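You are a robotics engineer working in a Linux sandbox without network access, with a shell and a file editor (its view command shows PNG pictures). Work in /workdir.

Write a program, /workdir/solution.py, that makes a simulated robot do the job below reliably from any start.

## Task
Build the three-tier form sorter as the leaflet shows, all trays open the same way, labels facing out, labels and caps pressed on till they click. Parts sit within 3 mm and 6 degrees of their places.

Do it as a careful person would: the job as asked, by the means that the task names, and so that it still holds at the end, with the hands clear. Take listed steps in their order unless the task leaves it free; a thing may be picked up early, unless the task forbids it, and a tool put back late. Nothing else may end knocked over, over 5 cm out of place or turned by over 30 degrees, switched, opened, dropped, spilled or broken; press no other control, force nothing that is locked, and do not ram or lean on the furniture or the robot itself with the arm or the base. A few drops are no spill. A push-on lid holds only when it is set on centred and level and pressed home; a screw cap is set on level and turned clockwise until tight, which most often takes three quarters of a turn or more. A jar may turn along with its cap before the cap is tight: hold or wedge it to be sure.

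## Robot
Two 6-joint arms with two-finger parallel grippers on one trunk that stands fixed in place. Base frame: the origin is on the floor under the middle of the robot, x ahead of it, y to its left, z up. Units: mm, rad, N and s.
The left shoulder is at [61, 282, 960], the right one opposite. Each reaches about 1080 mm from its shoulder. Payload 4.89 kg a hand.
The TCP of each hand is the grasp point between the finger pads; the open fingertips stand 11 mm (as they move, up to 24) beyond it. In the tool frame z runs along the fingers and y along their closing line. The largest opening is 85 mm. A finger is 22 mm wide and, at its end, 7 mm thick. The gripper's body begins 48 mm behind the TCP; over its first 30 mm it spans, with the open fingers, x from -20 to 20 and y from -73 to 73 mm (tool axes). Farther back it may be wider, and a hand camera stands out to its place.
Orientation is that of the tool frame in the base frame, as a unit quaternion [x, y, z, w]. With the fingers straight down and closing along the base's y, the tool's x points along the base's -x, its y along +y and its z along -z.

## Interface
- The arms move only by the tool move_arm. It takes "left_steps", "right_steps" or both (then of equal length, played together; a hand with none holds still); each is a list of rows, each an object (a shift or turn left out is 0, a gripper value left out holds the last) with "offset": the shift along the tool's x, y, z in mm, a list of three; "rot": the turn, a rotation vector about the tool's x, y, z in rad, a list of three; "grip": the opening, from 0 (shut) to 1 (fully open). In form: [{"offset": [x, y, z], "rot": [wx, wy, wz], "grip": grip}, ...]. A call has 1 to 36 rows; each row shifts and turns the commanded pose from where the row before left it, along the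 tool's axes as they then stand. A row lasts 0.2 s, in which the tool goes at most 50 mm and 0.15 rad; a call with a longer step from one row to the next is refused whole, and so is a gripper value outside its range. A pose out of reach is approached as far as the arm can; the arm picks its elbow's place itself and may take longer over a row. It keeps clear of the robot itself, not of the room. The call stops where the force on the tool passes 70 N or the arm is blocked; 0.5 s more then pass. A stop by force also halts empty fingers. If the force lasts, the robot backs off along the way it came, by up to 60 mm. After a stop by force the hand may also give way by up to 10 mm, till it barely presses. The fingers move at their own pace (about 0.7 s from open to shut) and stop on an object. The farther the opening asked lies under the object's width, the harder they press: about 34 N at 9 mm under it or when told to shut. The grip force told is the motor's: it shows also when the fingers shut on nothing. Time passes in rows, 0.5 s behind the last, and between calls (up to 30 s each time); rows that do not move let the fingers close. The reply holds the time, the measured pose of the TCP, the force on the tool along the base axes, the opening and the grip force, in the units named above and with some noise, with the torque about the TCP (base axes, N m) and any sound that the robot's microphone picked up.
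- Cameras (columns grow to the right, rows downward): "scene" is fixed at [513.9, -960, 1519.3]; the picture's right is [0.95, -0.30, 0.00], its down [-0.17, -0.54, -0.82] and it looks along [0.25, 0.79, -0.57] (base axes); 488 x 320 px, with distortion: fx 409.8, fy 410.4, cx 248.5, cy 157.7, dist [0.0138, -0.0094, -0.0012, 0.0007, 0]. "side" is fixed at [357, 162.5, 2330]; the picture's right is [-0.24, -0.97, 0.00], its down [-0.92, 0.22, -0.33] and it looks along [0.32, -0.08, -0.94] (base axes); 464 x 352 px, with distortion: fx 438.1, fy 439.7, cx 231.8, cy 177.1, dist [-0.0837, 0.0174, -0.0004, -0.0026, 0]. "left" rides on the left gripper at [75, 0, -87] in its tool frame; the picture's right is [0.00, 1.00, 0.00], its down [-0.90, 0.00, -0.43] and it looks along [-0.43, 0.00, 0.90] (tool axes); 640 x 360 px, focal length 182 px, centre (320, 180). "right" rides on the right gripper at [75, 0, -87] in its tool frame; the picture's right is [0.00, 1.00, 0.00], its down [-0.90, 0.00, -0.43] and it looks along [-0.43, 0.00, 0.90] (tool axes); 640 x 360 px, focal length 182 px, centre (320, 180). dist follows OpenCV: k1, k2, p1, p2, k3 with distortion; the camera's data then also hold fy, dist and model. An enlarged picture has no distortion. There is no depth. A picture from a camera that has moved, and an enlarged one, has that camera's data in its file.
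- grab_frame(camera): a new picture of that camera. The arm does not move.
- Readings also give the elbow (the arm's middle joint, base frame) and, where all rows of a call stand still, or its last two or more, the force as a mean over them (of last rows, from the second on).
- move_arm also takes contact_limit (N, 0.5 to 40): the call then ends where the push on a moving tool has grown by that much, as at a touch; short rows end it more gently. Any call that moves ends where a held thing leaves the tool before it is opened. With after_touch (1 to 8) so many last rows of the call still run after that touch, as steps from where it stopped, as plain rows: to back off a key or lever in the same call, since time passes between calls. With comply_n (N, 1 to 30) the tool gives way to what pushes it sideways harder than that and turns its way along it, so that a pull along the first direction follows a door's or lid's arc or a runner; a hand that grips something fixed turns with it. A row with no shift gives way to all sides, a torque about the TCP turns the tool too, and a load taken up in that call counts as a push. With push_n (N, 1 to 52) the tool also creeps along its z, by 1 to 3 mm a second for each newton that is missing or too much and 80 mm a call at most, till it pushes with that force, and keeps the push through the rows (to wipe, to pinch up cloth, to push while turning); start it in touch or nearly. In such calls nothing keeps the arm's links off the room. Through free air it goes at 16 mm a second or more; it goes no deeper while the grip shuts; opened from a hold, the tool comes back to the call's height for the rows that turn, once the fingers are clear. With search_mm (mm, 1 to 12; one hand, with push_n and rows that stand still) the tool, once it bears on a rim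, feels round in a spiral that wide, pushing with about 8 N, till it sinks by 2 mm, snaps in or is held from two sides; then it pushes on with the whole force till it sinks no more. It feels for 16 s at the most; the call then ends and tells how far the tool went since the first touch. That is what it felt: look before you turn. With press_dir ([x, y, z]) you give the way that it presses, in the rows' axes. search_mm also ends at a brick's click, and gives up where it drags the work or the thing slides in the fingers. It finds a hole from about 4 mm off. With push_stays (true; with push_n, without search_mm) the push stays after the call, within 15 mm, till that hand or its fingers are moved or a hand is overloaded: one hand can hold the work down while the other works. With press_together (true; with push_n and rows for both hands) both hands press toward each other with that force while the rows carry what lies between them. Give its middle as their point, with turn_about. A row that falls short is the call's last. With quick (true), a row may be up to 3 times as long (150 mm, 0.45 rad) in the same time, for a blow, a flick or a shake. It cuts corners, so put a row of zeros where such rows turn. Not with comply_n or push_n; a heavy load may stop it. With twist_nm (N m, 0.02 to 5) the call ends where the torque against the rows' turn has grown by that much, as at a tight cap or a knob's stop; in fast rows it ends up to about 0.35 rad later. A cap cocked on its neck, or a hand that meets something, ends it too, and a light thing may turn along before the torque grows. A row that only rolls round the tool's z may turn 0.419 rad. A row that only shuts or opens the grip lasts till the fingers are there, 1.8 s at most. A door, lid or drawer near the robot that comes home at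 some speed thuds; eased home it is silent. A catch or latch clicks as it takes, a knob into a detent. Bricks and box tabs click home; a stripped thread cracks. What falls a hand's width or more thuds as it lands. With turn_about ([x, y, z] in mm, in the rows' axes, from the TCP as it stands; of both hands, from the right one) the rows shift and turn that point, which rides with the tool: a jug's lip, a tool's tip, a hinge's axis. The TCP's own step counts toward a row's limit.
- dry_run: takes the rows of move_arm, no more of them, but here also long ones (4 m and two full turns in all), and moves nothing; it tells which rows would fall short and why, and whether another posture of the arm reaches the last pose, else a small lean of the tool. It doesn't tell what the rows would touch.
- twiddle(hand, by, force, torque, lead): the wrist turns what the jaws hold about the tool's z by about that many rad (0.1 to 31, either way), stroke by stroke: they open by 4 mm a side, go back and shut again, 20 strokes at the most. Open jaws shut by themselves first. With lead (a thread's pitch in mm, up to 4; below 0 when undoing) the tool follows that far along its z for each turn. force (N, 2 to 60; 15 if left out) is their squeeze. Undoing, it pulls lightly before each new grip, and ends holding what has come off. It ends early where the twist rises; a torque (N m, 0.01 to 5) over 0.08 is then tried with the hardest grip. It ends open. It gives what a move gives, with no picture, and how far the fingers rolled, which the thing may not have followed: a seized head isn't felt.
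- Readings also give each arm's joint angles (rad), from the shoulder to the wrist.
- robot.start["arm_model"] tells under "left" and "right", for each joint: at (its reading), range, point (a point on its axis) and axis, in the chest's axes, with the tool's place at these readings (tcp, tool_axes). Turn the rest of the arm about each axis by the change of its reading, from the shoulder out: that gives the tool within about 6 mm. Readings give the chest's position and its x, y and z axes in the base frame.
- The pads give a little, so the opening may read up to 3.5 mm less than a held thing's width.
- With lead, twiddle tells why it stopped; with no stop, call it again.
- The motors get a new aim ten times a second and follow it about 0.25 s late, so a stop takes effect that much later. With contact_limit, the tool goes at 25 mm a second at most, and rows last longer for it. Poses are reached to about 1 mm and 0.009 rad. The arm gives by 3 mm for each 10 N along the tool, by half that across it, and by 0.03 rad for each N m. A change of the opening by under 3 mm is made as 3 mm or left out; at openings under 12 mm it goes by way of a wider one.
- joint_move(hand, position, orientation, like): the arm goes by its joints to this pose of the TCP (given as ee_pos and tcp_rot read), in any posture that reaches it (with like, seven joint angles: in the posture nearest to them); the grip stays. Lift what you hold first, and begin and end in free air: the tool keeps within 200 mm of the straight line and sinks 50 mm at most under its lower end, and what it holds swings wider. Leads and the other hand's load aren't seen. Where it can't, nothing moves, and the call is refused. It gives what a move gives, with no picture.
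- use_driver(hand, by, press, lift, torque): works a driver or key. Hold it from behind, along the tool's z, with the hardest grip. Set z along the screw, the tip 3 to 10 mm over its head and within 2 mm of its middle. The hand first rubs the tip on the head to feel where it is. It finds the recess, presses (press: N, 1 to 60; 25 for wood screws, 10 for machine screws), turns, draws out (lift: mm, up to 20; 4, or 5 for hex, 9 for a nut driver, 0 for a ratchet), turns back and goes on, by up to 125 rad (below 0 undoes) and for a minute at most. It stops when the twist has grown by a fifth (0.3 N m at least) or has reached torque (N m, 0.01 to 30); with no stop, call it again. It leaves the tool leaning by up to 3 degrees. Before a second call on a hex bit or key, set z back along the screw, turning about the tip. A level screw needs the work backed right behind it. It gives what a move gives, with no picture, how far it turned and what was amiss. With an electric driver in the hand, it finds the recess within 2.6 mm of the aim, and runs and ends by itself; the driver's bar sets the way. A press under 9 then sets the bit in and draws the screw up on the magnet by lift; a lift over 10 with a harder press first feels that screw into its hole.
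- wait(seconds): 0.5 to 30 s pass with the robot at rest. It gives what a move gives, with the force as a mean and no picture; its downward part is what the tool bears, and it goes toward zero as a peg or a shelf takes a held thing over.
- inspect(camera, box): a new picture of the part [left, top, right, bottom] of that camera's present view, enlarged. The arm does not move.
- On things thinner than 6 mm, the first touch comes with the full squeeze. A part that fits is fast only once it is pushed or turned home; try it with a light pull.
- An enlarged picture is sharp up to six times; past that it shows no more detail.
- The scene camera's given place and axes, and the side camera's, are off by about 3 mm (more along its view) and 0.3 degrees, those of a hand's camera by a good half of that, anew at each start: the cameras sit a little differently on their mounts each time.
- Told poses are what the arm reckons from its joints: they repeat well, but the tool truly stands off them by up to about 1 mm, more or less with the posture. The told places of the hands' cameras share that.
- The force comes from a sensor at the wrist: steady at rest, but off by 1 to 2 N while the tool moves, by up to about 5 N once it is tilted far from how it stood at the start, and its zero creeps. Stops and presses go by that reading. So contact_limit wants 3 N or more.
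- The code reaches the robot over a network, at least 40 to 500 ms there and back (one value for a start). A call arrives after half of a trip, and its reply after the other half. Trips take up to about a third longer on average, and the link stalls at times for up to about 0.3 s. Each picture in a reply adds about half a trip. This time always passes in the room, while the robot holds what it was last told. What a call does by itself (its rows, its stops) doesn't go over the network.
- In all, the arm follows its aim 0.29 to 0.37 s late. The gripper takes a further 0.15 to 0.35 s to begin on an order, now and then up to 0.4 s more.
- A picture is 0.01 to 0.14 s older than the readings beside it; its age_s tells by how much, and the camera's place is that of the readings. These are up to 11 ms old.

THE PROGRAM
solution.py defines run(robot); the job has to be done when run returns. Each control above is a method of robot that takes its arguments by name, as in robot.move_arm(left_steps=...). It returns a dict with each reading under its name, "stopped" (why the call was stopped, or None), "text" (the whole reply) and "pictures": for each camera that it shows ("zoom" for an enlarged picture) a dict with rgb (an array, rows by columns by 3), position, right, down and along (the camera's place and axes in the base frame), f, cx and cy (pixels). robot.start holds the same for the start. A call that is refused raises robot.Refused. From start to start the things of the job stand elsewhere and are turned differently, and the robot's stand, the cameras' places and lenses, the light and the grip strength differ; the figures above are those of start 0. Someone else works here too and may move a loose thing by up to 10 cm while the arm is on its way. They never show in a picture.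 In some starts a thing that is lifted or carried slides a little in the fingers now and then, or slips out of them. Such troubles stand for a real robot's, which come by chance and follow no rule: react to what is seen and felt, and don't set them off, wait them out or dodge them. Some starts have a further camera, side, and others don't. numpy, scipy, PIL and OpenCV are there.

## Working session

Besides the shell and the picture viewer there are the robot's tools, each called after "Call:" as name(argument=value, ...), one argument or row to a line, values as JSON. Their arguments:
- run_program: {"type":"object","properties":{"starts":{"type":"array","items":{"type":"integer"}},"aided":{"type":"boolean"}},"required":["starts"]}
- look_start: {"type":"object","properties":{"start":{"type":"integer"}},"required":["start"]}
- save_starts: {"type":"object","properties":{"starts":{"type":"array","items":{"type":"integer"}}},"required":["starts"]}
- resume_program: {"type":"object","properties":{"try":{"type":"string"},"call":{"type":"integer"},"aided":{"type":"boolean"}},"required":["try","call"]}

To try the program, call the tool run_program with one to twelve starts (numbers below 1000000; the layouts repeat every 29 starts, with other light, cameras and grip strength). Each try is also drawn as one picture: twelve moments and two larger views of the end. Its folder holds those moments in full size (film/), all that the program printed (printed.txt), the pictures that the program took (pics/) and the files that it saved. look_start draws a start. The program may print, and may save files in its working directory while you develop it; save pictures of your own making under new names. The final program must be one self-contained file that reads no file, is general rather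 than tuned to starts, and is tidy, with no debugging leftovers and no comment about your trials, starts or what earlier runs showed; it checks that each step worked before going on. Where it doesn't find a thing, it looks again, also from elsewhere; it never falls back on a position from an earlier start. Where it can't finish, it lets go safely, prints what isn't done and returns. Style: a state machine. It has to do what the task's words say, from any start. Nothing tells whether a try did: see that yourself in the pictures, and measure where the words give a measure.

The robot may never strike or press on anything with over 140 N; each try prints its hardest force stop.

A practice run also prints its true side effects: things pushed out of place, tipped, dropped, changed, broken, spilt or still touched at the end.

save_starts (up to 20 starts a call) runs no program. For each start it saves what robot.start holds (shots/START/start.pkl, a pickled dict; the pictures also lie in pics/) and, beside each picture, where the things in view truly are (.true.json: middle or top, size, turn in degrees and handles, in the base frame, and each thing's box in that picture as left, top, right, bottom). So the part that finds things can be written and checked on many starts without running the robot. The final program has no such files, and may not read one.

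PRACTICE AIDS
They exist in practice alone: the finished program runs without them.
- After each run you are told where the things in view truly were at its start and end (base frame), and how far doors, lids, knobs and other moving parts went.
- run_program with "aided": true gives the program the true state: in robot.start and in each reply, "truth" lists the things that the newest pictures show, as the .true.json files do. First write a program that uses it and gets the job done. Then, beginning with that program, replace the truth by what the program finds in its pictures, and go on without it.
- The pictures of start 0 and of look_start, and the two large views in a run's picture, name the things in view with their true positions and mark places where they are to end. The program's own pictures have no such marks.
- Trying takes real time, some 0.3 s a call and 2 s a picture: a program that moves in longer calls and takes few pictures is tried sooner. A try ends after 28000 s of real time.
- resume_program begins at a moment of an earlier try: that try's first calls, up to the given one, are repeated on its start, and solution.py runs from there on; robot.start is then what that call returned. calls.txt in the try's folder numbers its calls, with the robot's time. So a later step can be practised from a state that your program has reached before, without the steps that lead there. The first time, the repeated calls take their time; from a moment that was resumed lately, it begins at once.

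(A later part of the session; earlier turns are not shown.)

```bash
cd /workdir && cat dev/j_eyes.py
```

```text
# ----------------------------------------------------------------- looking

OVERVIEWS = [((620, 230, 1050), 0.35), ((540, 190, 1130), 0.5), ((680, 260, 1100), 0.25)]
PARKING = (350, 330, 1100)
PATCHES = {"label": (9, 330, 2600, 26), "cap": (11, 130, 1000), "tray": (20, 6000, 200000)}
SEARCH_SPOTS = [(0, 0, 0), (-190, 0, 0), (190, 0, 0)] + [
    (x, side * y, 0) for x in (-115, 60, 220) for y in (170, 360, 520) for side in (-1, 1)]


class Eyes:
    """Takes the hands' cameras to where they are needed and keeps the bench up to date."""

    def __init__(self, bench, arms, planner):
        self.bench, self.arms, self.planner = bench, arms, planner
        self.duds, self.doubted = [], []

    def view(self, arm, point=None, radius=0.0):
        picture = arm.picture(point, radius)
        hands = [(hand_shape(round(min(each.opening + 0.8, 85))), each.pose) for each in self.arms]
        return View(picture, told_camera(picture) @ arm.trim, hands)

    def bring(self, arm, pose, opening=None):
        """Takes an arm to a pose by a free way. Fingers that stand too wide for it are narrowed first."""
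        narrower = opening is not None and opening < arm.opening - 3
        if narrower and self.planner.gaps(arm, pose[None], arm.hand_balls())[0] < 18:
            arm.grip(opening)
        if opening is not None and abs(opening - arm.opening) < 3:
            opening = None
        arm.travel(self.planner.route(arm, pose, opening), opening)

    def park(self, arm):
        """Takes an empty hand out of the way."""
        place = np.array(PARKING) * (1, arm.kinematics.side, 1)
        if np.linalg.norm(arm.pose[:3, 3] - place) > 20:
            roll = arm.kinematics.solve(arm.pose)[0][0, 5]
            upright = turn(Z * np.clip(roll, -1.5, 1.5) * -arm.kinematics.side) @ DOWN
            self.bring(arm, frame(place, upright))

    def look_from(self, point, distance, merit, *without):
        """Brings the handier camera to bear on a point, if need be from farther off; gives the arm, or None."""
        bench = self.bench
        bodies = bench.solids(*without) + bench.backdrop
        buried = -clearance(point[None, None], 3.0, bench.backdrop, 0.0)[0]
        point = point - 1.2 * buried * bench.table[:3, 0]
        for arm in sorted(self.arms, key=lambda each: -each.kinematics.side * point[1]):
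            if arm.load is None:
                if self.planner.other(arm).load is None:
                    self.park(self.planner.other(arm))
                for farther in (0, 65, 130):
                    pose = self.planner.vantage(arm, point, distance + farther, merit, bodies)
                    if pose is not None:
                        self.bring(arm, pose)
                        return arm
        return None

    def overview(self, attempt):
        """Takes both hands high over the table's front."""
        place, pitch = OVERVIEWS[attempt % len(OVERVIEWS)]
        for arm in sorted(self.arms, key=lambda each: each.kinematics.side * each.pose[1, 3]):
            self.bring(arm, frame(np.array(place) * (1, arm.kinematics.side, 1), turn(-Y * pitch) @ DOWN), 85)

    def locate_tray(self, tray, level, arms, views):
        """The pose of a level tray, or None; enlarged pictures tell which way it opens."""
        pose = find_tray(tray, views, level)
        if pose is None:
            return None
        close = [self.view(arm, pose[:3, 3], 135) for arm in arms]
        keep("tray", part=tray.name, views=close, bodies=[], pose=pose)
        return tray_facing(tray, pose, close, self.bench.solids(tray))

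    def review(self, attempt):
        """Makes sure where the tower stands and, with both hands free, the racks and their trays."""
        bench, top = self.bench, self.bench.top_tray()
        free = all(arm.load is None for arm in self.arms)
        if free:
            self.overview(attempt)
            arms = self.arms
            packed = [tray for tray in bench.things() if tray in bench.trays and not tray.stray and tray.seat is None]
        else:
            arms = [self.look_from(top.pose[:3, 3] + TRAY_HEIGHT * Z, 330, lambda way: 3 * way[2])]
            arms, packed = [arm for arm in arms if arm is not None], []
        views = [self.view(arm) for arm in arms]
        for tray in [top, *packed]:
            pose = self.refit(tray, views, (3, 3, 0.5, 0, 0, 0.02), 0.55)
            if pose is None and tray is top:
                pose = self.refit(tray, views, (12, 12, 0.5, 0, 0, 0.09), 0.6)
            if pose is None:
                pose = self.locate_tray(tray, tray.pose[2, 3], arms, views)
            if tray is not top:
                tray.pose, tray.sure = tray.pose if pose is None else pose, pose is not None
            elif pose is not None:
                bench.move_tower(pose @ flat_frame(0, 0, 0, np.pi * (pose[:3, 0] @ top.pose[:3, 0] < 0)))
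        for arm in self.arms if free else ():
            self.review_rack(arm, views)

    def still_seated(self, part):
        """Whether a built-in part is seen in its seat, from where the hands stand or else from close by."""
        point = part.pose[:3, 3]

        def seen_by(arm):
            views = [self.view(arm, point, part.shape.size + 15)]
            return self.refit(part, views, (1.5, 1.5, 1, 0, 0, 0), 0.45) is not None

        if any(map(seen_by, sorted(self.arms, key=lambda arm: gap_between(arm.pose, part.pose)[0]))):
            return True
        arm = self.look_from(point, 200, lambda way: -4 * abs(angle_between(way, Z) - 0.6), part)
        return arm is None or seen_by(arm)

    def review_rack(self, arm, views):
        """Follows the rack on an arm's side, if it has been shoved."""
        shape, pose = self.bench.racks[arm.kinematics.side]
        bodies = [body for body in self.bench.solids() if body[1] is not pose]
        found = find_shoved(shape, pose, views, bodies)
        if found is not None:
            close = [self.view(arm, apply(found, (x, 0, RAIL_TOP)), 90) for x in (-70, 70)]
            self.bench.move_rack(arm.kinematics.side, fit(shape, found, close, (3, 3, 0.3, 0, 0, 0.02), bodies).pose)

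    def survey(self, attempt):
        """Finds the table, the trays, the racks with what they hold, and the loose parts."""
        bench = self.bench
        self.overview(attempt)
        for arm in self.arms:
            arm.calibrate()
        views = [self.view(arm) for arm in self.arms]
        bench.table = find_table(views, TABLE_HEIGHT)
        bench.racks = {}
        bench.backdrop = find_backdrop(views, bench.table, 385)
        for part in bench.parts:
            part.lose()
        for tray, level in zip(bench.trays, TABLE_HEIGHT + np.array([0, BOARD_TOP, BOARD_TOP])):
            tray.pose, tray.sure = self.locate_tray(tray, level, self.arms, views), True
            if tray.pose is None:
                raise Setback(f"the {tray.name} is not seen")
            tray.homes["rack"] = tray.pose
        for side in (-1, 1):
            views += self.survey_rack(side, attempt)
        self.sight(views)
        keep('survey', part='', views=views, bodies=bench.solids(), pose=None)

    def survey_rack(self, side, attempt):
        bench, views = self.bench, []
        along, across = bench.table[:3, 0], bench.table[:3, 1]
        base = bench.trays[0].pose[:3, 3]
        middle = base + side * 410 * across + 30 * Z
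        for lean in (-0.45, 0.3):
            wanted = unit(Z + lean * along - side * 0.2 * (1 + attempt) * across)
            arm = self.look_from(middle, 280, lambda way: 6 * way @ wanted)
            if arm is not None:
                views += [self.view(arm, middle + step * along, 95) for step in (-80, 80)]
        views += [self.view(arm)] if arm is not None else []
        guess = find_rack(views, bench.table, base, side)
        if guess is None:
            raise Setback("a rack is not seen")
        rack = fit(rack_shape(side), guess, views, (4, 4, 0.3, 0, 0, 0.02), bench.solids()).pose
        bench.racks[side] = rack_shape(side), rack
        stock = [(bench.risers, frame((x, 0, RAIL_TOP + 20)), 2) for x in RAIL_RISERS]
        stock += [(bench.caps, frame((x, 0, RAIL_TOP + 7)), 2) for x in RAIL_CAPS]
        stock += [([bench.divider], flat_frame(0, -HOLDER_Y, BOARD_TOP + 20, np.pi / 2), 15)] * (side < 0)
        for parts, slot, play in stock:
            part = next((each for each in parts if each.pose is None), None)
            if part is not None:
                found = fit(part.shape, rack @ slot, views, (play, 2, 0.5, 0, 0, 0), bench.solids(), rack[:3, :3])
                note("stock", part.name, found.pose, found.share, found.count, self.painted(part, found.pose, views))
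                if found.share > 0.45 and self.painted(part, found.pose, views) > 0.6:
                    part.pose, part.sure, part.homes["rack"] = found.pose, True, found.pose
        return views

    def painted(self, part, pose, views, colour=None):
        """The share of a label's or a cap's visible bulk that shows its colour, or the one given."""
        if part.colour == "pale" or part in self.bench.trays:
            return 1.0
        points, bodies = apply(pose, 0.75 * part.shape.points), self.bench.solids(part)
        window = 18 * (part in self.bench.labels)
        shown = [view.shows(colour or part.colour, points[view.sees(points, bodies)], window) for view in views]
        return float(np.concatenate(shown).mean()) if sum(map(len, shown)) > 5 else 0.0

    def sightings(self, part, views):
        """Places where the views show a patch like the part that no known thing accounts for."""
        bench = self.bench
        known = [apply(other.pose, other.shape.points) for other in bench.things()
                 if other.sure and (other.colour == part.colour or other is bench.divider)]
        known.append(apply(bench.backdrop[1][1], LEAFLET * (1, 0.98, 0.95) + 14 * Z))
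        points = []
        for view in views:
            for uv in view.blobs(part.colour, TABLE_HEIGHT + 12, *PATCHES[part.name.split()[-1]], known=known):
                ray = view.rays(uv)
                point = bench.surface(view.eye, ray)
                if point is not None and point[2] > TABLE_HEIGHT - 2:
                    point = point + ray * 9 / min(ray[2], -0.3)
                    if self.worth_a_look(part, point):
                        points.append(point)
        places, points = [], np.reshape(points, (-1, 3))
        while len(points):
            near = np.linalg.norm(points[:, None] - points, axis=2) < 1.1 * part.shape.size
            group = near[near.sum(1).argmax()]
            places.append((int(group.sum()), points[group].mean(0)))
            points = points[~group]
        return places

    def worth_a_look(self, part, point):
        """Whether a point is open from above, and neither a like part's place nor tried before."""
        bench = self.bench
        taken = [other.pose[:3, 3] for other in bench.things(part) if other.name == part.name]
        return (clearance(point[None, None], 0.0, bench.backdrop, 1.0)[0] > -12
                and all(np.linalg.norm(point - other) > 14 for other in self.duds + taken)
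                and (part in bench.trays or bench.levels(point[None], part)[0] < point[2] + 35))

    def sight(self, views):
        """Gives rough places to those labels and caps that have none."""
        bench = self.bench
        for parts in [[label] for label in bench.labels] + [bench.caps]:
            missing = [part for part in parts if part.pose is None]
            for count, point in self.sightings(missing[0], views) if missing else ():
                note("sighting", parts[0].name, count, point)
                if missing and count >= 2 and self.worth_a_look(missing[0], point):
                    missing.pop(0).pose = frame(point)

    def leads(self, part, spot, views, wide, least):
        """Rough poses in which the close views of a spot or the wide ones may show the part, the best first."""
        bench, poses = self.bench, []
        if part.colour != "pale":
            poses += [frame(point) for count, point in self.sightings(part, views + wide)
                      if count > 1 or np.linalg.norm(point - spot) < 150]
        spots = open_spots(bench.solids(), spot, 135, round(3 * grain(part.shape.size)))
        spots = spots[~bench.by_colour(part, spots) & (clearance(spots[:, None], 0.0, bench.backdrop) > 20)]
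        if len(spots) and len(views) > 1:
            found = spot_by_edges(part, spots, views, bench.solids())
            note("by edges", *[x for merit, pose in found[:3] for x in (merit, pose[:3, 3])])
            poses += [pose for merit, pose in found[:3] if merit > least]
        return poses

    def search(self, part, attempt):
        """Looks for a part, first where it was last seen and then ever farther from there."""
        bench, tower = self.bench, self.bench.trays[0].pose
        start = apply(bench.table, (250, -250, 0)) if part.last_seen is None else part.last_seen
        spots = [start] + sorted(apply(tower, SEARCH_SPOTS), key=lambda spot: np.linalg.norm(spot - start))
        self.duds, self.doubted = self.doubted, []
        for spot in np.array(spots):
            spot[2] = max(bench.levels(spot[None])[0], TABLE_HEIGHT) + 8
            outward = unit((spot - tower[:3, 3] - X) * (1, 1, 0))
            views, wide = [], []
            for side in (-1, 1):
                wanted = unit(Z + 0.45 * turn(Z * side * (1.0 + 0.4 * (attempt % 3))) @ outward)
                arm = self.look_from(spot, 280, lambda way: 6 * way @ wanted)
                if arm is not None:
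                    views.append(self.view(arm, spot, 110 + part.shape.size))
                    wide += [] if part.colour == "pale" else [self.view(arm)]
            keep("search", part=part.name, views=views + wide, bodies=bench.solids(), pose=None, spot=spot)
            if self.at_home(part, views):
                return
            for pose in self.leads(part, spot, views, wide, 1.7 - 0.3 * attempt):
                if self.worth_a_look(part, pose[:3, 3]):
                    part.pose = pose
                    self.examine(part)
                    if part.sure:
                        return

    def at_home(self, part, views):
        """Whether the views show the part in a hole or a slot that takes it; its pose is then set.

        The divider may stand there with one end raised.
        """
        spread, least = ((6, 6, 2, 0, 0, 0), 0.56) if part.shape.round else ((3, 14, 2, 0, 0.02, 0.02), 0.66)
        stands = [np.eye(4)]
        if part is self.bench.divider:
            spread = (3, 14, 2, 0.025, 0.03, 0.02)
            stands = [frame(abs(tilt) * part.shape.most[1] * Z, turn(X * tilt)) for tilt in np.linspace(-0.2, 0.2, 7)]
        for home in part.homes.values():
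            found = max((fit(part.shape, home @ stand, views, spread, self.bench.solids(part), home[:3, :3])
                         for stand in stands), key=lambda each: each.share * min(each.count, 120))
            note("at home", part.name, found.pose[:3, 3] - home[:3, 3], found.share, found.count)
            if found.share > least and found.count > 120 and self.painted(part, found.pose, views) > 0.6:
                part.pose, part.sure, part.doubtful = found.pose, True, False
                return True
        return False

    def examine(self, part, again=False):
        """Looks at a sighted part from several sides, till it is clear how it lies or that it isn't there.

        One that turns up at the rim of the pictures is looked at anew.
        """
        bench, views, guess = self.bench, [], None
        point, size = part.pose[:3, 3].copy(), max(part.shape.size, 32)

        def merit(way):
            apart = min([angle_between(way, view.eye - point) for view in views] + [0.9])
            sideways = 0.0 if guess is None else abs(way @ guess.pose[:3, 2])
            return 2 * apart + sideways - 2 * abs(angle_between(way, Z) - 0.62)

        for _ in range(5):
            arm = self.look_from(point, 128 + 1.8 * size, merit, part)
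            if arm is None:
                break
            views.append(self.view(arm, point, size + 30))
            if len(views) >= 3:
                if self.at_home(part, views):
                    return
                guess = self.recognise(part, views)
                if guess is not None and not again and np.linalg.norm(part.pose[:3, 3] - point) > 28:
                    return self.examine(part, True)
                if guess is None or not part.doubtful:
                    break
                point = part.pose[:3, 3]
        keep("examine", part=part.name, point=point, views=views, bodies=bench.solids(part), pose=part.pose)
        if guess is None:
            self.duds.append(point)
            part.lose()
        self.sight(views)
        for other in bench.things(part):
            if not other.sure and np.linalg.norm(other.pose[:3, 3] - point) < 50:
                self.recognise(other, views)
                other.sure = other.sure and not other.doubtful

    def recognise(self, part, views):
        """Takes the pose that the views show for a sighted part; gives the Guess, or None."""
        bench, point, size = self.bench, part.pose[:3, 3], part.shape.size
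        bodies = bench.solids(part)
        spots = open_spots(bodies, point, size + 25, round(3 * grain(size)))
        by_colour = bench.by_colour(part, point[None])[0]
        guess = identify(part, spots, views, bodies, by_colour) if len(spots) else None
        if guess is None or guess.merit < 1.5 or self.mere_shade(part, guess.pose, views):
            note("unrecognised", part.name, point, guess and guess.merit)
            part.sure = False
            return None
        pose, part.doubtful = bench.settled(part, guess.pose), guess.margin < 0.12
        if part in bench.labels + bench.trays:
            facing = (tray_facing if part in bench.trays else label_facing)(part, pose, views, bodies)
            pose, part.doubtful = (pose, True) if facing is None else (facing, False)
        elif part in bench.caps:
            part.doubtful |= np.abs(pose[2, :3]).max() < 0.9999 and not part.laid_out
        part.pose, part.sure = pose, True
        note("recognised", part.name, part.pose, guess.merit, guess.margin, guess.flat, part.doubtful)
        return guess

    def mere_shade(self, part, pose, views):
        """Whether what looks like a cap beside the base tray is only a dark corner of its wall."""
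        base = self.bench.trays[0]
        outside = (np.abs(apply(inverse(base.pose), pose[:3, 3])[:2]) > (114, 80)).any()
        return part in self.bench.caps and outside and self.painted(part, pose, views, base.colour) > 0.3

    def doubt(self, part):
        """Forgets where a part seems to lie, so that the next search passes that place by."""
        self.doubted.append(part.pose[:3, 3])
        part.lose()

    def refit(self, part, views, spread, least=0.35):
        """Fits a part where it is thought to be; gives the pose, or None if it isn't there."""
        found = fit(part.shape, part.pose, views, spread, self.bench.solids(part))
        painted = self.painted(part, found.pose, views)
        note("refit", part.name, found.pose[:3, 3] - part.pose[:3, 3], rotvec(found.pose[:3, :3] @ part.pose[:3, :3].T), found.share, found.count, painted)
        keep("refit", part=part.name, views=views, prior=part.pose, pose=found.pose, bodies=self.bench.solids(part))
        return found.pose if found.share > least and found.count > 12 and painted > 0.4 else None

    def close_view(self, arm, part, margin=15):
        """What a hand sees of a part that it holds or stands over."""
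        return self.view(arm, None if part.shape.size > 50 else part.pose[:3, 3], part.shape.size + margin)

    def line_up(self, arm, support, from_aside):
        """Looks at the arm's load near its seat, and gives the pose of the tray that takes it.

        A load that has moved in the fingers is also looked at from aside.
        """
        part, spread = arm.load, (4, 4, 1, 0.004, 0.004, 0.02)
        whole = self.view(arm)
        if part in self.bench.trays:
            corners = sorted(apply(support.pose, [(x, y, TRAY_HEIGHT) for x, y in HOLES]),
                             key=lambda corner: -np.linalg.norm(corner - part.pose[:3, 3]))
            views, close = [whole] + [self.view(arm, corner, 60) for corner in corners[:2]], [whole]
        else:
            close = [self.view(arm, part.pose[:3, 3] - Z * (0.4 * part.kind.entry + 5), part.shape.size + 16)]
            views = [whole, *close]
        found = self.refit(support, views, spread, 0.45)
        if found is None or from_aside or self.in_hand(arm, close):
            aside = self.side_views(arm)
            seen = self.refit(support, aside, spread, 0.45)
            found = seen if found is None else found
            if found is None:
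                raise Setback(f"the {support.name} is not where it was")
            for view in aside if seen is not None else ():
                view.move(found @ inverse(seen) @ view.camera)
                close.append(view)
            self.in_hand(arm, close)
        return found

    def side_views(self, arm):
        """What the other hand sees of this arm's load and of what lies under it."""
        part, along = arm.load, self.bench.table[:3, 0]
        across = -arm.kinematics.side * self.bench.table[:3, 1]
        tray = part in self.bench.trays
        point = part.pose[:3, 3] + (90 * across - 15 * Z) * tray
        wanted = unit(across + 0.8 * Z - 0.3 * along)
        helper = self.look_from(point, 240, lambda way: 5 * way @ wanted, part)
        if helper is None:
            return []
        if tray:
            return [self.view(helper, point - 30 * across + step * along, 85) for step in (-55, 55)]
        return [self.view(helper), self.view(helper, point, part.shape.size + 25)]

    def in_hand(self, arm, views):
        """Brings the hold on the arm's load up to date; tells whether it has moved in the fingers."""
        part, bodies, R = arm.load, self.bench.solids(arm.load), arm.pose[:3, :3]
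        pose, pads = arm.pose @ inverse(arm.grasp), apply(arm.pose, (0, 0, finger_tip(arm.opening) - 8))
        play, droop = (1.0, 0.03) if part in self.bench.trays else (0.3, 0.01)

        def fitted(guess, down, aside, along, angle):
            return fit(part.shape, guess, views, (aside, play, along, droop, angle, 0.01), bodies,
                       R @ axes_from(down, Y), pads)

        close = found = fitted(pose, arm.plumb, 1.2, 0.6, 0.01 if part in self.bench.labels else 0.04)
        least = close.share + (0.14 if len(views) == 1 else 0.05)
        ways = [arm.plumb] + [arm.downward()] * (angle_between(arm.plumb, arm.downward()) > 0.3)
        others = [(arm.plumb, fitted(arm.pose @ inverse(arm.hold), arm.plumb, 1.5, 1.2, 0.04))]
        others += [(down, fitted(shifted(pose, slide * R @ down), down, 2.5, 4.5, 0.2))
                   for down in ways for slide in np.arange(0, min(part.shape.size, 36), 6)]
        between = pads + np.array(list(itertools.product((-9, -4.5, 0, 4.5, 9), [0], (6, 0, -8, -16, -24)))) @ R.T
        for down, wide in others:
            sunk = (apply(wide.pose @ inverse(pose), pads) - pads) @ R @ down
            worth = wide.share - max(0.002 * sunk, -0.04 * sunk)
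            if worth > least and part.shape.distance(apply(inverse(wide.pose), between)).min() < 0.3:
                found, least = wide, worth
        D = inverse(arm.pose) @ found.pose @ arm.grasp
        note("in hand", part.name, found.pose[:3, 3] - pose[:3, 3], rotvec(D[:3, :3]), close.share, found.share, found.count)
        keep("hand", part=part.name, views=views, prior=pose, pose=found.pose, bodies=[], tool=arm.pose, opening=arm.opening, plumb=arm.plumb)
        if found.share < 0.36:
            raise Setback(f"the {part.name} is not seen in the hand")
        part.pose, arm.hold = found.pose, inverse(found.pose) @ arm.pose
        return found is not close
```

```bash
cd /workdir && cat dev/k_work.py; cat dev/h_bench.py
```

```text
# ------------------------------------------------------- the state machine

MOST_SETBACKS, MOST_MOVES, MOST_LOOKS, MOST_SEARCHES, MOST_DRAGS, MOST_UNDONE = 12, 14, 30, 3, 6, 8
NUDGES = [(0, 0, 0), (0, 0, 0), (1.3, 0, 0), (-1.3, 0, 0), (0, 1.5, 0), (0, -1.5, 0)]
CLICK_FORCES, SEATING_FORCES = (18, 30, 42, 52, 52), (15,)


class Builder:
    """Works through the leaflet. Each state is a method that returns the next state."""

    def __init__(self, robot):
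        self.setbacks = Setback, robot.Refused, ValueError, cv2.error
        self.bench = Bench()
        self.arms = [Arm(robot, hand) for hand in HANDS]
        self.planner = Planner(self.bench, self.arms)
        self.eyes = Eyes(self.bench, self.arms, self.planner)
        self.todo, self.done, self.undone = list(self.bench.steps), [], 0
        self.count = collections.Counter()
        self.part = self.move = self.origin = self.place = None
        self.felt_home = False

    def run(self, state):
        while state is not None:
            checkpoint(self, state)
            try:
                state = state()
            except self.setbacks as setback:
                print(f"Setback: {setback}")
                note("SETBACK", setback, "" if isinstance(setback, Setback) else __import__("traceback").format_exc())
                self.count["setbacks"] += 1
                state = self.recover if self.count["setbacks"] <= MOST_SETBACKS else self.give_up

    def survey(self):
        self.eyes.survey(self.count["setbacks"])
        self.bench.trays[0].seat = np.eye(4)
        self.count.clear()
        return self.choose

    def choose(self):
        """Picks the part for the next step, a stray one first, and what is to be done with it."""
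        if not self.count["audits"] and (not self.todo or self.todo[0].choices[0] in self.bench.trays):
            return self.audit
        if not self.todo:
            return self.finish
        if self.count["moves"] > MOST_MOVES or self.count["looks"] > MOST_LOOKS:
            return self.give_up
        bench, step = self.bench, self.todo[0]
        goal = bench.goal(step)
        loose = sorted((part for part in step.choices if part.seat is None), key=lambda part: not part.stray)
        known = [part for part in loose if part.pose is not None]
        for part in loose:
            part.homes["seat"] = goal
            if part.pose is None and (not known or (part.stray and not self.count["searches"])):
                self.part = part
                return self.search if self.count["searches"] < MOST_SEARCHES else self.give_up
        aside = goal[:3, 3] + 4 * (goal[1, 3] - bench.trays[0].pose[1, 3]) * Y
        for self.part in sorted(known, key=lambda part: (not part.stray, np.linalg.norm(part.pose[:3, 3] - aside))):
            state = self.next_for(self.part, goal)
            if state is not None:
                return state
        for part in known:
            part.sure = False
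        raise Setback(f"no way is found to take the {step.name}")

    def audit(self):
        """Before a tier is covered or the job ends: takes up again each step whose part has left its seat."""
        bench = self.bench
        self.eyes.review(0)
        for step, part in self.done[::-1]:
            if step.support is bench.top_tray() and not (part.clicked or part.missed or self.eyes.still_seated(part)):
                print(f"Undone: {step.name}")
                self.done = [each for each in self.done if each[1] is not part]
                self.todo.insert(0, step)
                self.undone += 1
                part.seat, part.last_seen, part.missed = None, part.pose[:3, 3], True
                part.lose()
        self.count["audits"] += 1
        return self.choose if self.undone <= MOST_UNDONE else self.give_up

    def next_for(self, part, goal):
        """The state that brings this part nearer to its goal, or None."""
        planner = self.planner
        if not part.sure:
            return self.examine
        if not part.doubtful and self.in_seat(part, goal):
            self.felt_home = False
            return self.press
        move = None if part.doubtful else planner.plan(part, goal) or planner.plan(part, goal, 4.0)
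        if move is None or move.risk > 4:
            for other in self.bench.things():
                if not other.sure and gap_between(other.pose, part.pose)[0] < 50 + other.shape.size:
                    self.part = other
                    return self.examine
            if move is None or not part.laid_out:
                rough = planner.fishing(part)
                if move is None or (rough is not None and rough.risk < move.risk - 2.5):
                    move = rough
        cornered = (move is None or (move.risk > 7.5 and self.count["moves"] > 2)
                    or (move.risk > 5 and planner.overreach(part.pose[:3, 3]) > 20))
        if cornered and self.count["drags"] < MOST_DRAGS:
            plate = part is self.bench.divider
            if (plate or (part in self.bench.risers and self.count["drags"] % 2)) and planner.shoving(part):
                return self.shove
            if not plate and planner.dragging(part):
                return self.drag
        if move is None:
            return None
        note("move", self.todo[0].name, move.arm.hand, move.risk, move.width, move.final, move.pick, move.place)
        self.move, self.count["tries"] = move, 0
        self.count["moves"] += 1
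        return self.fetch

    def in_seat(self, part, goal):
        """Whether the part is in its seat, or on its way down into it."""
        offsets = part.offsets(goal)
        return (np.abs(offsets[:, :2]).max() < 4.5
                and -4.5 < offsets[:, 2].min() and offsets[:, 2].max() < max(part.kind.entry - 2, 7))

    def search(self):
        self.eyes.search(self.part, self.count["searches"])
        if not self.part.sure:
            self.part.stray = self.part in self.bench.trays
            self.count["searches"] += 1
        return self.choose

    def examine(self):
        self.count["looks"] += 1
        self.eyes.examine(self.part)
        return self.choose

    def drag(self):
        """Bears on a part that no hold can reach, and draws it a little way out of its corner."""
        arm, tool, way = self.planner.dragging(self.part)
        self.count["drags"] += 1
        note("drag", arm.hand, tool, way)
        if self.touch(arm, tool, 7):
            note("touched", arm.pose[:3, 3] - tool[:3, 3], arm.force)
            arm.push(5, 10, 24 * way, contact_limit=14)
        note("dragged", arm.pose[:3, 3] - tool[:3, 3], arm.force)
        self.part.sure = False
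        arm.rise(HOVER)
        return self.choose

    def shove(self):
        """Pushes a long part that no hold can reach out of its gap by its end."""
        arm, tool, way = self.planner.shoving(self.part)
        self.count["drags"] += 1
        note("shove", arm.hand, tool, way)
        self.touch(arm, tool, 0)
        arm.feel(shifted(arm.pose, 80 * way), 7)
        pushed = max((arm.pose - tool)[:3, 3] @ way - SHOVE_GAP, 0)
        self.part.pose, self.part.sure = shifted(self.part.pose, pushed * way), False
        arm.rise(HOVER)
        return self.choose

    def fetch(self):
        """Looks at the part once more from right over it, grips it and lifts it."""
        part, move, arm = self.part, self.move, self.move.arm
        rough = move.place is None
        spare = self.planner.spare(move.pick, move.width, self.bench.obstacles(part), 24)
        opening = min(move.width + max(spare, move.spare), 85)
        part.last_seen = part.pose[:3, 3]
        self.planner.misses.append(move.pick)
        self.eyes.park(self.planner.other(arm))
        self.eyes.bring(arm, raised(move.pick, HOVER), opening)
        views = [self.eyes.close_view(arm, part)]
        spin = 0.0 if part.shape.round and abs(part.pose[2, 2]) > 0.99 else min(3 / part.shape.size, 0.1)
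        found = self.eyes.refit(part, views, (3, 3, 0.4, 0.005, 0.005, spin), 0.45)
        if found is None and not (part.doubtful and self.eyes.painted(part, part.pose, views) > 0.7):
            part.sure = False
            raise Setback(f"the {part.name} is not where it was")
        found = part.pose if found is None else found
        pick, part.pose = found @ inverse(part.pose) @ move.pick, found
        self.origin = pick @ inverse(move.hold)
        arm.go(raised(pick, 22))
        met = arm.feel(pick, 8) and gap_between(arm.pose, pick)[0] > 1.5
        miss = inverse(pick) @ arm.pose
        if not met:
            arm.grip(0)
        note("gripped", met, miss[:3, 3], rotvec(miss[:3, :3]), arm.opening, arm.force)
        if met or arm.opening < 1.5 or abs(arm.opening + 0.5 - move.width) > (7 if rough else 2.4):
            part.sure = False
            arm.grip(opening)
            arm.go(raised(pick, HOVER))
            raise Setback(f"the {part.name} was not gripped as meant")
        arm.take(part, move.hold @ frame(miss[:3, 3] * (1, 0, 1), turn(Y * rotvec(miss[:3, :3]))))
        self.planner.misses.pop()
        part.stray, part.clicked, part.missed = True, False, False
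        arm.rise(HOVER)
        if rough:
            return self.hand_over if part is self.bench.divider else self.lay_out
        return self.carry

    def hand_over(self):
        """Passes the part to the other hand, which takes it as its seat or its next place needs."""
        part, giver = self.part, self.move.arm
        pose, move = self.planner.meeting(giver, self.bench.goal(self.todo[0]))
        taker = move.arm
        self.eyes.bring(giver, pose)
        self.eyes.bring(taker, move.pick @ frame(-90 * Z), move.width + move.spare)
        self.eyes.in_hand(giver, [self.eyes.close_view(giver, part)])
        pick = part.pose @ move.hold
        taker.go(pick @ frame(-30 * Z))
        met = taker.feel(pick, 6)
        if not met:
            taker.grip(0)
        note("taken", met, taker.opening, taker.force, giver.force)
        if met or abs(taker.opening - move.width) > 2:
            taker.grip(move.width + move.spare)
            taker.go(pick @ frame(-90 * Z))
            raise Setback(f"the {part.name} was not taken over")
        taker.take(part, move.hold)
        giver.load, self.move = None, move
        giver.grip(giver.opening + 12)
        giver.go(giver.pose @ frame(-90 * Z))
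        return self.carry

    def carry(self):
        """Brings the part high over its place and looks how it sits in the fingers."""
        part, move, arm = self.part, self.move, self.move.arm
        self.eyes.park(self.planner.other(arm))
        self.place = self.planner.placing(arm, [self.bench.goal(self.todo[0]) if move.final else move.place])
        if self.place is None:
            return self.lay_out
        self.eyes.bring(arm, shifted(self.place, Z * min(part.kind.entry + 40, HEADROOM)) @ arm.hold)
        self.eyes.in_hand(arm, [self.eyes.close_view(arm, part, 22)])
        if self.planner.gaps(arm, (self.place @ arm.hold)[None], hand_balls(round(arm.opening)))[0] < -2.5:
            return self.lay_out
        return self.line_up if move.final else self.set_down

    def line_up(self):
        """Finds the seat with the camera that sees the part. A tray hides it, so it is held aside.

        That camera sees the divider only edge on, so the other one helps.
        """
        part, arm, support = self.part, self.move.arm, self.todo[0].support
        tray = part in self.bench.trays
        aside = unit((part.pose - arm.pose)[:3, 3] @ part.pose[:3, 1] * part.pose[:3, 1]) * 70 + 24 * Z
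        over = shifted(self.place, Z * (part.kind.entry + 12)) @ arm.hold
        arm.go(arm.reachable([shifted(over, aside - back * X) for back in range(0, 61, 10)]) if tray else over)
        found = self.eyes.line_up(arm, support, self.count["tries"] > 0 or part is self.bench.divider)
        self.place = found @ inverse(support.pose) @ self.place
        self.bench.move_tower(found)
        for height in (36, 14) if tray else ():
            arm.go(shifted(self.place, Z * (part.kind.entry + height)) @ arm.hold)
        return self.insert

    def insert(self):
        """Lowers the part into its seat and lets go. Where it bears on the rim, it is lifted again."""
        part, arm, entry = self.part, self.move.arm, self.part.kind.entry
        nudge = self.place[:3, :3] @ NUDGES[self.count["tries"] % len(NUDGES)]
        tool, may_pivot = shifted(self.place, nudge) @ arm.hold, part is self.bench.divider

        def height():
            return arm.pose[2, 3] - tool[2, 3]

        touched = arm.feel(shifted(tool, Z * (entry + 3)), 6)
        note("over", arm.pose[:3, 3] - tool[:3, 3], rotvec(arm.pose[:3, :3] @ tool[:3, :3].T), arm.force)
        touched = touched or arm.feel(shifted(tool, -8 * Z), 5)
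        note("down", touched, arm.pose[:3, 3] - tool[:3, 3], rotvec(arm.pose[:3, :3] @ tool[:3, :3].T), arm.force)
        if touched and part.shape.round and entry - 4.5 < height() < entry + 2:
            arm.push(10, 3, search_mm=3)
            note("searched", arm.pose[:3, 3] - tool[:3, 3], arm.force)
        if not arm.clicked and not (touched and height() < (entry / 3 if may_pivot else entry - 2.5)):
            arm.rise(entry + 25 - height())
            raise Setback(f"the {part.name} does not go in")
        self.felt_home = abs(height()) < 2.5 and not may_pivot
        self.let_go(arm)
        part.pose = self.place
        return self.check

    def lay_out(self):
        """Takes the load to where it can be let go: into the open, or a large or tall part back to its rack."""
        part, arm = self.part, self.move.arm
        self.place = None
        if part.shape.size > 50:
            self.place = self.planner.placing(arm, [part.homes.get("rack", self.origin)])
        elif part in self.bench.risers and abs(self.origin[2, 2]) > 0.95:
            self.place = self.planner.placing(arm, [self.origin])
        for like in (self.origin, part.pose):
            if self.place is None:
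                self.place = self.planner.laying(arm, like)
        if self.place is None:
            raise Setback(f"no room is found for the {part.name}")
        self.planner.misses.append(self.move.pick)
        self.move = self.move._replace(place=None, final=False)
        self.eyes.bring(arm, shifted(self.place, Z * HOVER) @ arm.hold)
        return self.set_down

    def set_down(self):
        """Lowers the part till it bears, and lets go."""
        part, arm = self.part, self.move.arm
        tool, rough = self.place @ arm.hold, self.move.place is None
        touched = not rough and arm.feel(shifted(tool, 4 * Z), 6)
        touched = touched or arm.feel(shifted(tool, -12 * Z), 4)
        note("laid", touched, arm.pose[:3, 3] - tool[:3, 3], rotvec(arm.pose[:3, :3] @ tool[:3, :3].T), arm.force)
        exact = not rough and gap_between(arm.pose, tool)[0] < 3
        self.let_go(arm)
        part.laid_out, part.last_seen = True, part.pose[:3, 3]
        if exact:
            part.pose = self.place
        part.sure = exact and not part.shape.round
        return self.choose

    def let_go(self, arm):
        """Opens the fingers and draws them up. A part may still click home meanwhile."""
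        part = arm.release()
        arm.grip(arm.opening + self.planner.spare(arm.pose, arm.opening, self.bench.obstacles(part), 16))
        arm.go(raised(arm.pose, HOVER))
        part.clicked |= arm.clicked

    def check(self):
        """Looks whether the part sits in its seat."""
        part, goal = self.part, self.bench.goal(self.todo[0])
        arm = min(self.arms, key=lambda each: gap_between(each.pose, goal)[0])
        found = self.eyes.refit(part, [self.eyes.close_view(arm, part)], (1.5, 1.5, 2.5, 0.03, 0.03, 0.02))
        part.pose = part.pose if found is None else found
        if not part.clicked and (found is None or not self.in_seat(part, goal)):
            part.sure = False
            raise Setback(f"the {part.name} is not seen in its seat")
        if part in self.bench.labels + self.bench.caps:
            return self.tick if part.clicked else self.press
        return self.tick if self.felt_home and part.offsets(goal)[:, 2].max() < 4.5 else self.press

    def touch(self, arm, tool, deeper):
        """Lowers the shut fingertips to a pose and a little deeper; tells whether they met something."""
        self.eyes.park(self.planner.other(arm))
        self.eyes.bring(arm, shifted(tool, 30 * Z), 0)
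        arm.grip(0)
        arm.clicked = False
        return arm.feel(shifted(tool, -deeper * Z), 4)

    def press(self):
        """Presses the part home with the shut fingertips: a label or a cap ever harder, till it clicks."""
        part, goal = self.part, self.bench.goal(self.todo[0])
        clicks = part in self.bench.labels + self.bench.caps
        self.count["moves"] += 1
        if self.count["moves"] > MOST_MOVES + 3:
            return self.give_up
        corners = [(x, y, 0) for x, y in HOLES] if part in self.bench.trays else [(0, 0, 0)]
        corner = max(corners, key=lambda each: apply(part.pose, each)[2])
        top = apply(goal, corner) + Z * part.shape.most[2]
        found = self.planner.pressing(top, self.bench.obstacles(part))
        if found is None:
            raise Setback(f"no way is found to press the {part.name}")
        arm, tool = found
        touched = self.touch(arm, tool, 8)
        note("touch", arm.hand, touched, arm.pose[:3, 3] - tool[:3, 3], arm.force)
        for force in CLICK_FORCES if clicks else SEATING_FORCES:
            if touched and not arm.clicked and not part.clicked:
                stopped = arm.push(force, 5)
                note("pushed", force, arm.pose[:3, 3] - tool[:3, 3], arm.force, arm.clicked, stopped)
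        self.felt_home = touched and arm.pose[2, 3] - tool[2, 3] < 2.5
        arm.go(shifted(tool, HOVER * Z))
        part.clicked |= arm.clicked
        if not (part.clicked if clicks else self.felt_home):
            part.sure = False
            raise Setback(f"the {part.name} does not {'click' if clicks else 'go home'}")
        part.pose = goal
        return self.tick if clicks else self.check

    def tick(self):
        step = self.todo.pop(0)
        self.part.pose, self.part.seat = self.bench.goal(step), step.seat
        self.done.append((step, self.part))
        self.count.clear()
        self.eyes.duds = []
        print(f"Done: {step.name}")
        return self.choose

    def recover(self):
        """Takes stock after a setback and goes on from how things stand."""
        if self.bench.trays[0].seat is None:
            return self.survey
        for arm in self.arms:
            if arm.load is not None:
                arm.grip(0)
                if arm.opening < 1.5:
                    part = arm.release()
                    print(f"The {part.name} has slipped out of the {arm.hand} hand")
                    part.last_seen, part.laid_out, self.count["searches"] = part.pose[:3, 3], False, 0
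                    part.lose()
                    arm.rise(80)
            if np.linalg.norm(arm.force) > 12:
                arm.rise(30)
        self.count["tries"] += 1
        self.count["audits"] = 0
        if self.move is None or self.move.arm.load is None:
            part = self.part
            small = part is not None and part.pose is not None and part.seat is None and part.shape.size < 50
            if small and self.count["setbacks"] == MOST_SETBACKS // 2:
                self.eyes.doubt(part)
            self.eyes.review(self.count["setbacks"] - 1)
            return self.choose
        if self.count["tries"] == 2:
            self.eyes.review(self.count["setbacks"] - 1)
        if self.move.place is None:
            return self.hand_over if self.part is self.bench.divider and self.count["tries"] < 3 else self.lay_out
        return self.carry if self.count["tries"] < len(NUDGES) else self.lay_out

    def finish(self):
        for arm in self.arms:
            self.eyes.park(arm)
        print("The sorter is built.")

    def give_up(self):
        """Puts down what is held, takes the hands away and tells what is left to do."""
        regardless = contextlib.suppress(*self.setbacks)
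        for arm in self.arms:
            with regardless:
                if arm.load is not None:
                    self.lay_out()
                    self.set_down()
            with regardless:
                if arm.load is not None:
                    arm.feel(shifted(arm.pose, (TABLE_HEIGHT - arm.pose[2, 3]) * Z), 4)
                    self.let_go(arm)
        for arm in self.arms:
            with regardless:
                self.eyes.park(arm)
        print("Not done:", ", ".join(step.name for step in self.todo) or "the hands are not clear")


# ------------------------------------------------- what is known of the bench

TABLE_HEIGHT = 740.0
TABLE_SHAPE = Shape([[(0, 750), (-1200, 0), (-40, 0)]], pitch=5000)
COLOURS = ("blue", "green", "red")
Step = collections.namedtuple("Step", "name choices support seat")


@functools.lru_cache(maxsize=None)
def lump(radius):
    """Stands in for a thing that has only been sighted."""
    return Shape(rods=[(0, 0, -10, max(12, radius / 2.6), radius, radius)], pitch=100)


class Bench:
    """The table, what stands fast on it, the parts of the kit, and the steps of the leaflet."""

    def __init__(self):
        kinds = make_kinds()
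        self.trays = [Part(f"{colour} tray", kinds["top tray" if colour == "red" else "tray"], colour)
                      for colour in COLOURS]
        self.labels = [Part(f"{colour} label", kinds["label"], colour) for colour in COLOURS]
        self.risers = [Part("riser", kinds["riser"], "pale") for _ in range(8)]
        self.caps = [Part("cap", kinds["cap"], "black") for _ in range(4)]
        self.divider = Part("divider", kinds["divider"], "pale")
        self.parts = [*self.trays, *self.labels, *self.risers, *self.caps, self.divider]
        self.table = None
        self.racks, self.backdrop = {}, []
        self.steps = list(self._leaflet())

    def _leaflet(self):
        """The steps in their order. A seat is given in the frame of the base tray."""
        corners = [f"{'rear' if x > 0 else 'front'} {'left' if y > 0 else 'right'}" for x, y in HOLES]
        for tier, (tray, label) in enumerate(zip(self.trays, self.labels)):
            floor = tier * TIER
            if tier > 0:
                yield Step(tray.name, [tray], self.trays[tier - 1], frame(Z * floor))
            if tier == 2:
                yield Step("divider", [self.divider], tray, frame((GUIDE_X, 0, floor + 24)))
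            yield Step(label.name, [label], tray, frame((-115.5, 0, floor + 26)))
            name, choices, height = ("cap", self.caps, 7) if tier == 2 else ("riser", self.risers, 20)
            for corner, (x, y) in zip(corners, HOLES):
                yield Step(f"{corner} {name} on the {tray.name}", choices, tray,
                           frame((x, y, floor + TRAY_HEIGHT + height)))

    def things(self, *without):
        return [part for part in self.parts if part.pose is not None and part not in without]

    def solids(self, *without):
        """The bodies whose shapes and places are known well."""
        ground = [] if self.table is None else [(TABLE_SHAPE, self.table), *self.racks.values()]
        return ground + [(part.shape, part.pose) for part in self.things(*without) if part.sure]

    def obstacles(self, *without):
        """All that a hand has to keep clear of."""
        lumps = [(lump(round(part.shape.size)), part.pose) for part in self.things(*without) if not part.sure]
        return self.solids(*without) + self.backdrop + lumps

    def surface(self, eye, ray):
        """Where a ray first meets a known surface, or None."""
        points = eye + np.arange(40, 1200, 1.5)[:, None] * ray
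        solid = clearance(points[:, None], 0.0, self.solids(), 1.0) < 0
        return points[solid.argmax()] if solid.any() else None

    def by_colour(self, part, points):
        """Whether the part would stand out by its colour at each of these points."""
        tray = self.trays[self.labels.index(part)] if part in self.labels else None
        if tray is None or tray.pose is None:
            return np.full(len(points), part.colour != "pale")
        return (np.abs(apply(inverse(tray.pose), points) - 18 * Z) > (130, 96, 34)).any(1)

    def inland(self, points):
        """Whether points lie well behind the table's front edge."""
        return apply(inverse(self.table), points)[..., 0] > 130

    def goal(self, step):
        return self.trays[0].pose @ step.seat

    def top_tray(self):
        return [tray for tray in self.trays if tray.seat is not None][-1]

    def move_tower(self, pose):
        """Takes a new pose of the topmost built-in tray for all that is built together."""
        base = flat_frame(*pose[:2, 3], TABLE_HEIGHT, yaw_of(pose))
        for part in self.parts:
            if part.seat is not None:
                part.pose = base @ part.seat

    def move_rack(self, side, pose):
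        """Takes a new pose of a rack for all that lies on it."""
        shape, was = self.racks[side]
        self.racks[side] = shape, pose

        def carried(thing):
            local = inverse(was) @ thing
            aboard = (np.abs(local[:3, 3] - shape.middle) < shape.most - shape.middle)[:2].all()
            return pose @ local if aboard else thing

        for part in self.parts:
            if "rack" in part.homes:
                part.homes["rack"] = carried(part.homes["rack"])
            if part.pose is not None and part.seat is None and part not in self.trays:
                part.pose = carried(part.pose)

    def levels(self, points, *without):
        """The height of the topmost known surface at each of the points' places."""
        heights = np.arange(TABLE_HEIGHT + 230.5, TABLE_HEIGHT - 2, -1.0)
        column = points[:, None] * (1, 1, 0) + heights[:, None] * Z
        solid = clearance(column.reshape(-1, 1, 3), 0.0, self.solids(*without), 1.0) < 0
        solid = solid.reshape(len(points), -1)
        return np.where(solid.any(1), heights[solid.argmax(1)] + 0.5, 0.0)

    def settled(self, part, pose):
        """The pose with a round part's y axis level, and laid flat where it nearly lies flat."""
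        R = pose[:3, :3]
        if part.shape.round and abs(R[2, 2]) < 0.995:
            R = axes_from(R[:, 2], np.cross(Z, R[:, 2]))
        up = np.abs(R[2]).argmax()
        flat = frame(pose[:3, 3], swing(R[:, up] * np.sign(R[2, up]), Z) @ R)
        points = apply(flat, part.shape.points)
        drop = points[:, 2].min() - self.levels(pose[None, :3, 3], part)[0]
        if part.shape.size * math.acos(min(abs(R[2, up]), 1)) < 2.8 and abs(drop) < 2:
            return shifted(flat, -drop * Z)
        return frame(pose[:3, 3], R)

    def clearings(self, part):
        """Level places with room round them, where a small part can be laid down."""
        spots = level_grid(self.table, np.arange(48, 340, 24), np.arange(-1100, -99, 25), 0).reshape(-1, 3)
        ring = np.array([turn(Z * angle)[:, 0] for angle in np.arange(8) * np.pi / 4])
        spots[:, 2] = self.levels(spots, part)
        above = spots[:, None] + np.vstack([Z, Z + 22 * ring]) * (1, 1, 26)
        room = clearance(above, 0.0, self.obstacles(part))
        spots = spots[(room > 24) & (spots[:, 2] < TABLE_HEIGHT + 20)]
        round_about = self.levels((spots[:, None] + 38 * ring).reshape(-1, 3), part).reshape(-1, 8)
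        spots = spots[(round_about == spots[:, 2:]).all(1)]
        for tray in self.things(part):
            if tray in self.trays and (tray.colour == part.colour or tray.seat is not None):
                spots = spots[(np.abs(apply(inverse(tray.pose), spots)[:, :2]) > (117, 83)).any(1)]
        return spots
```

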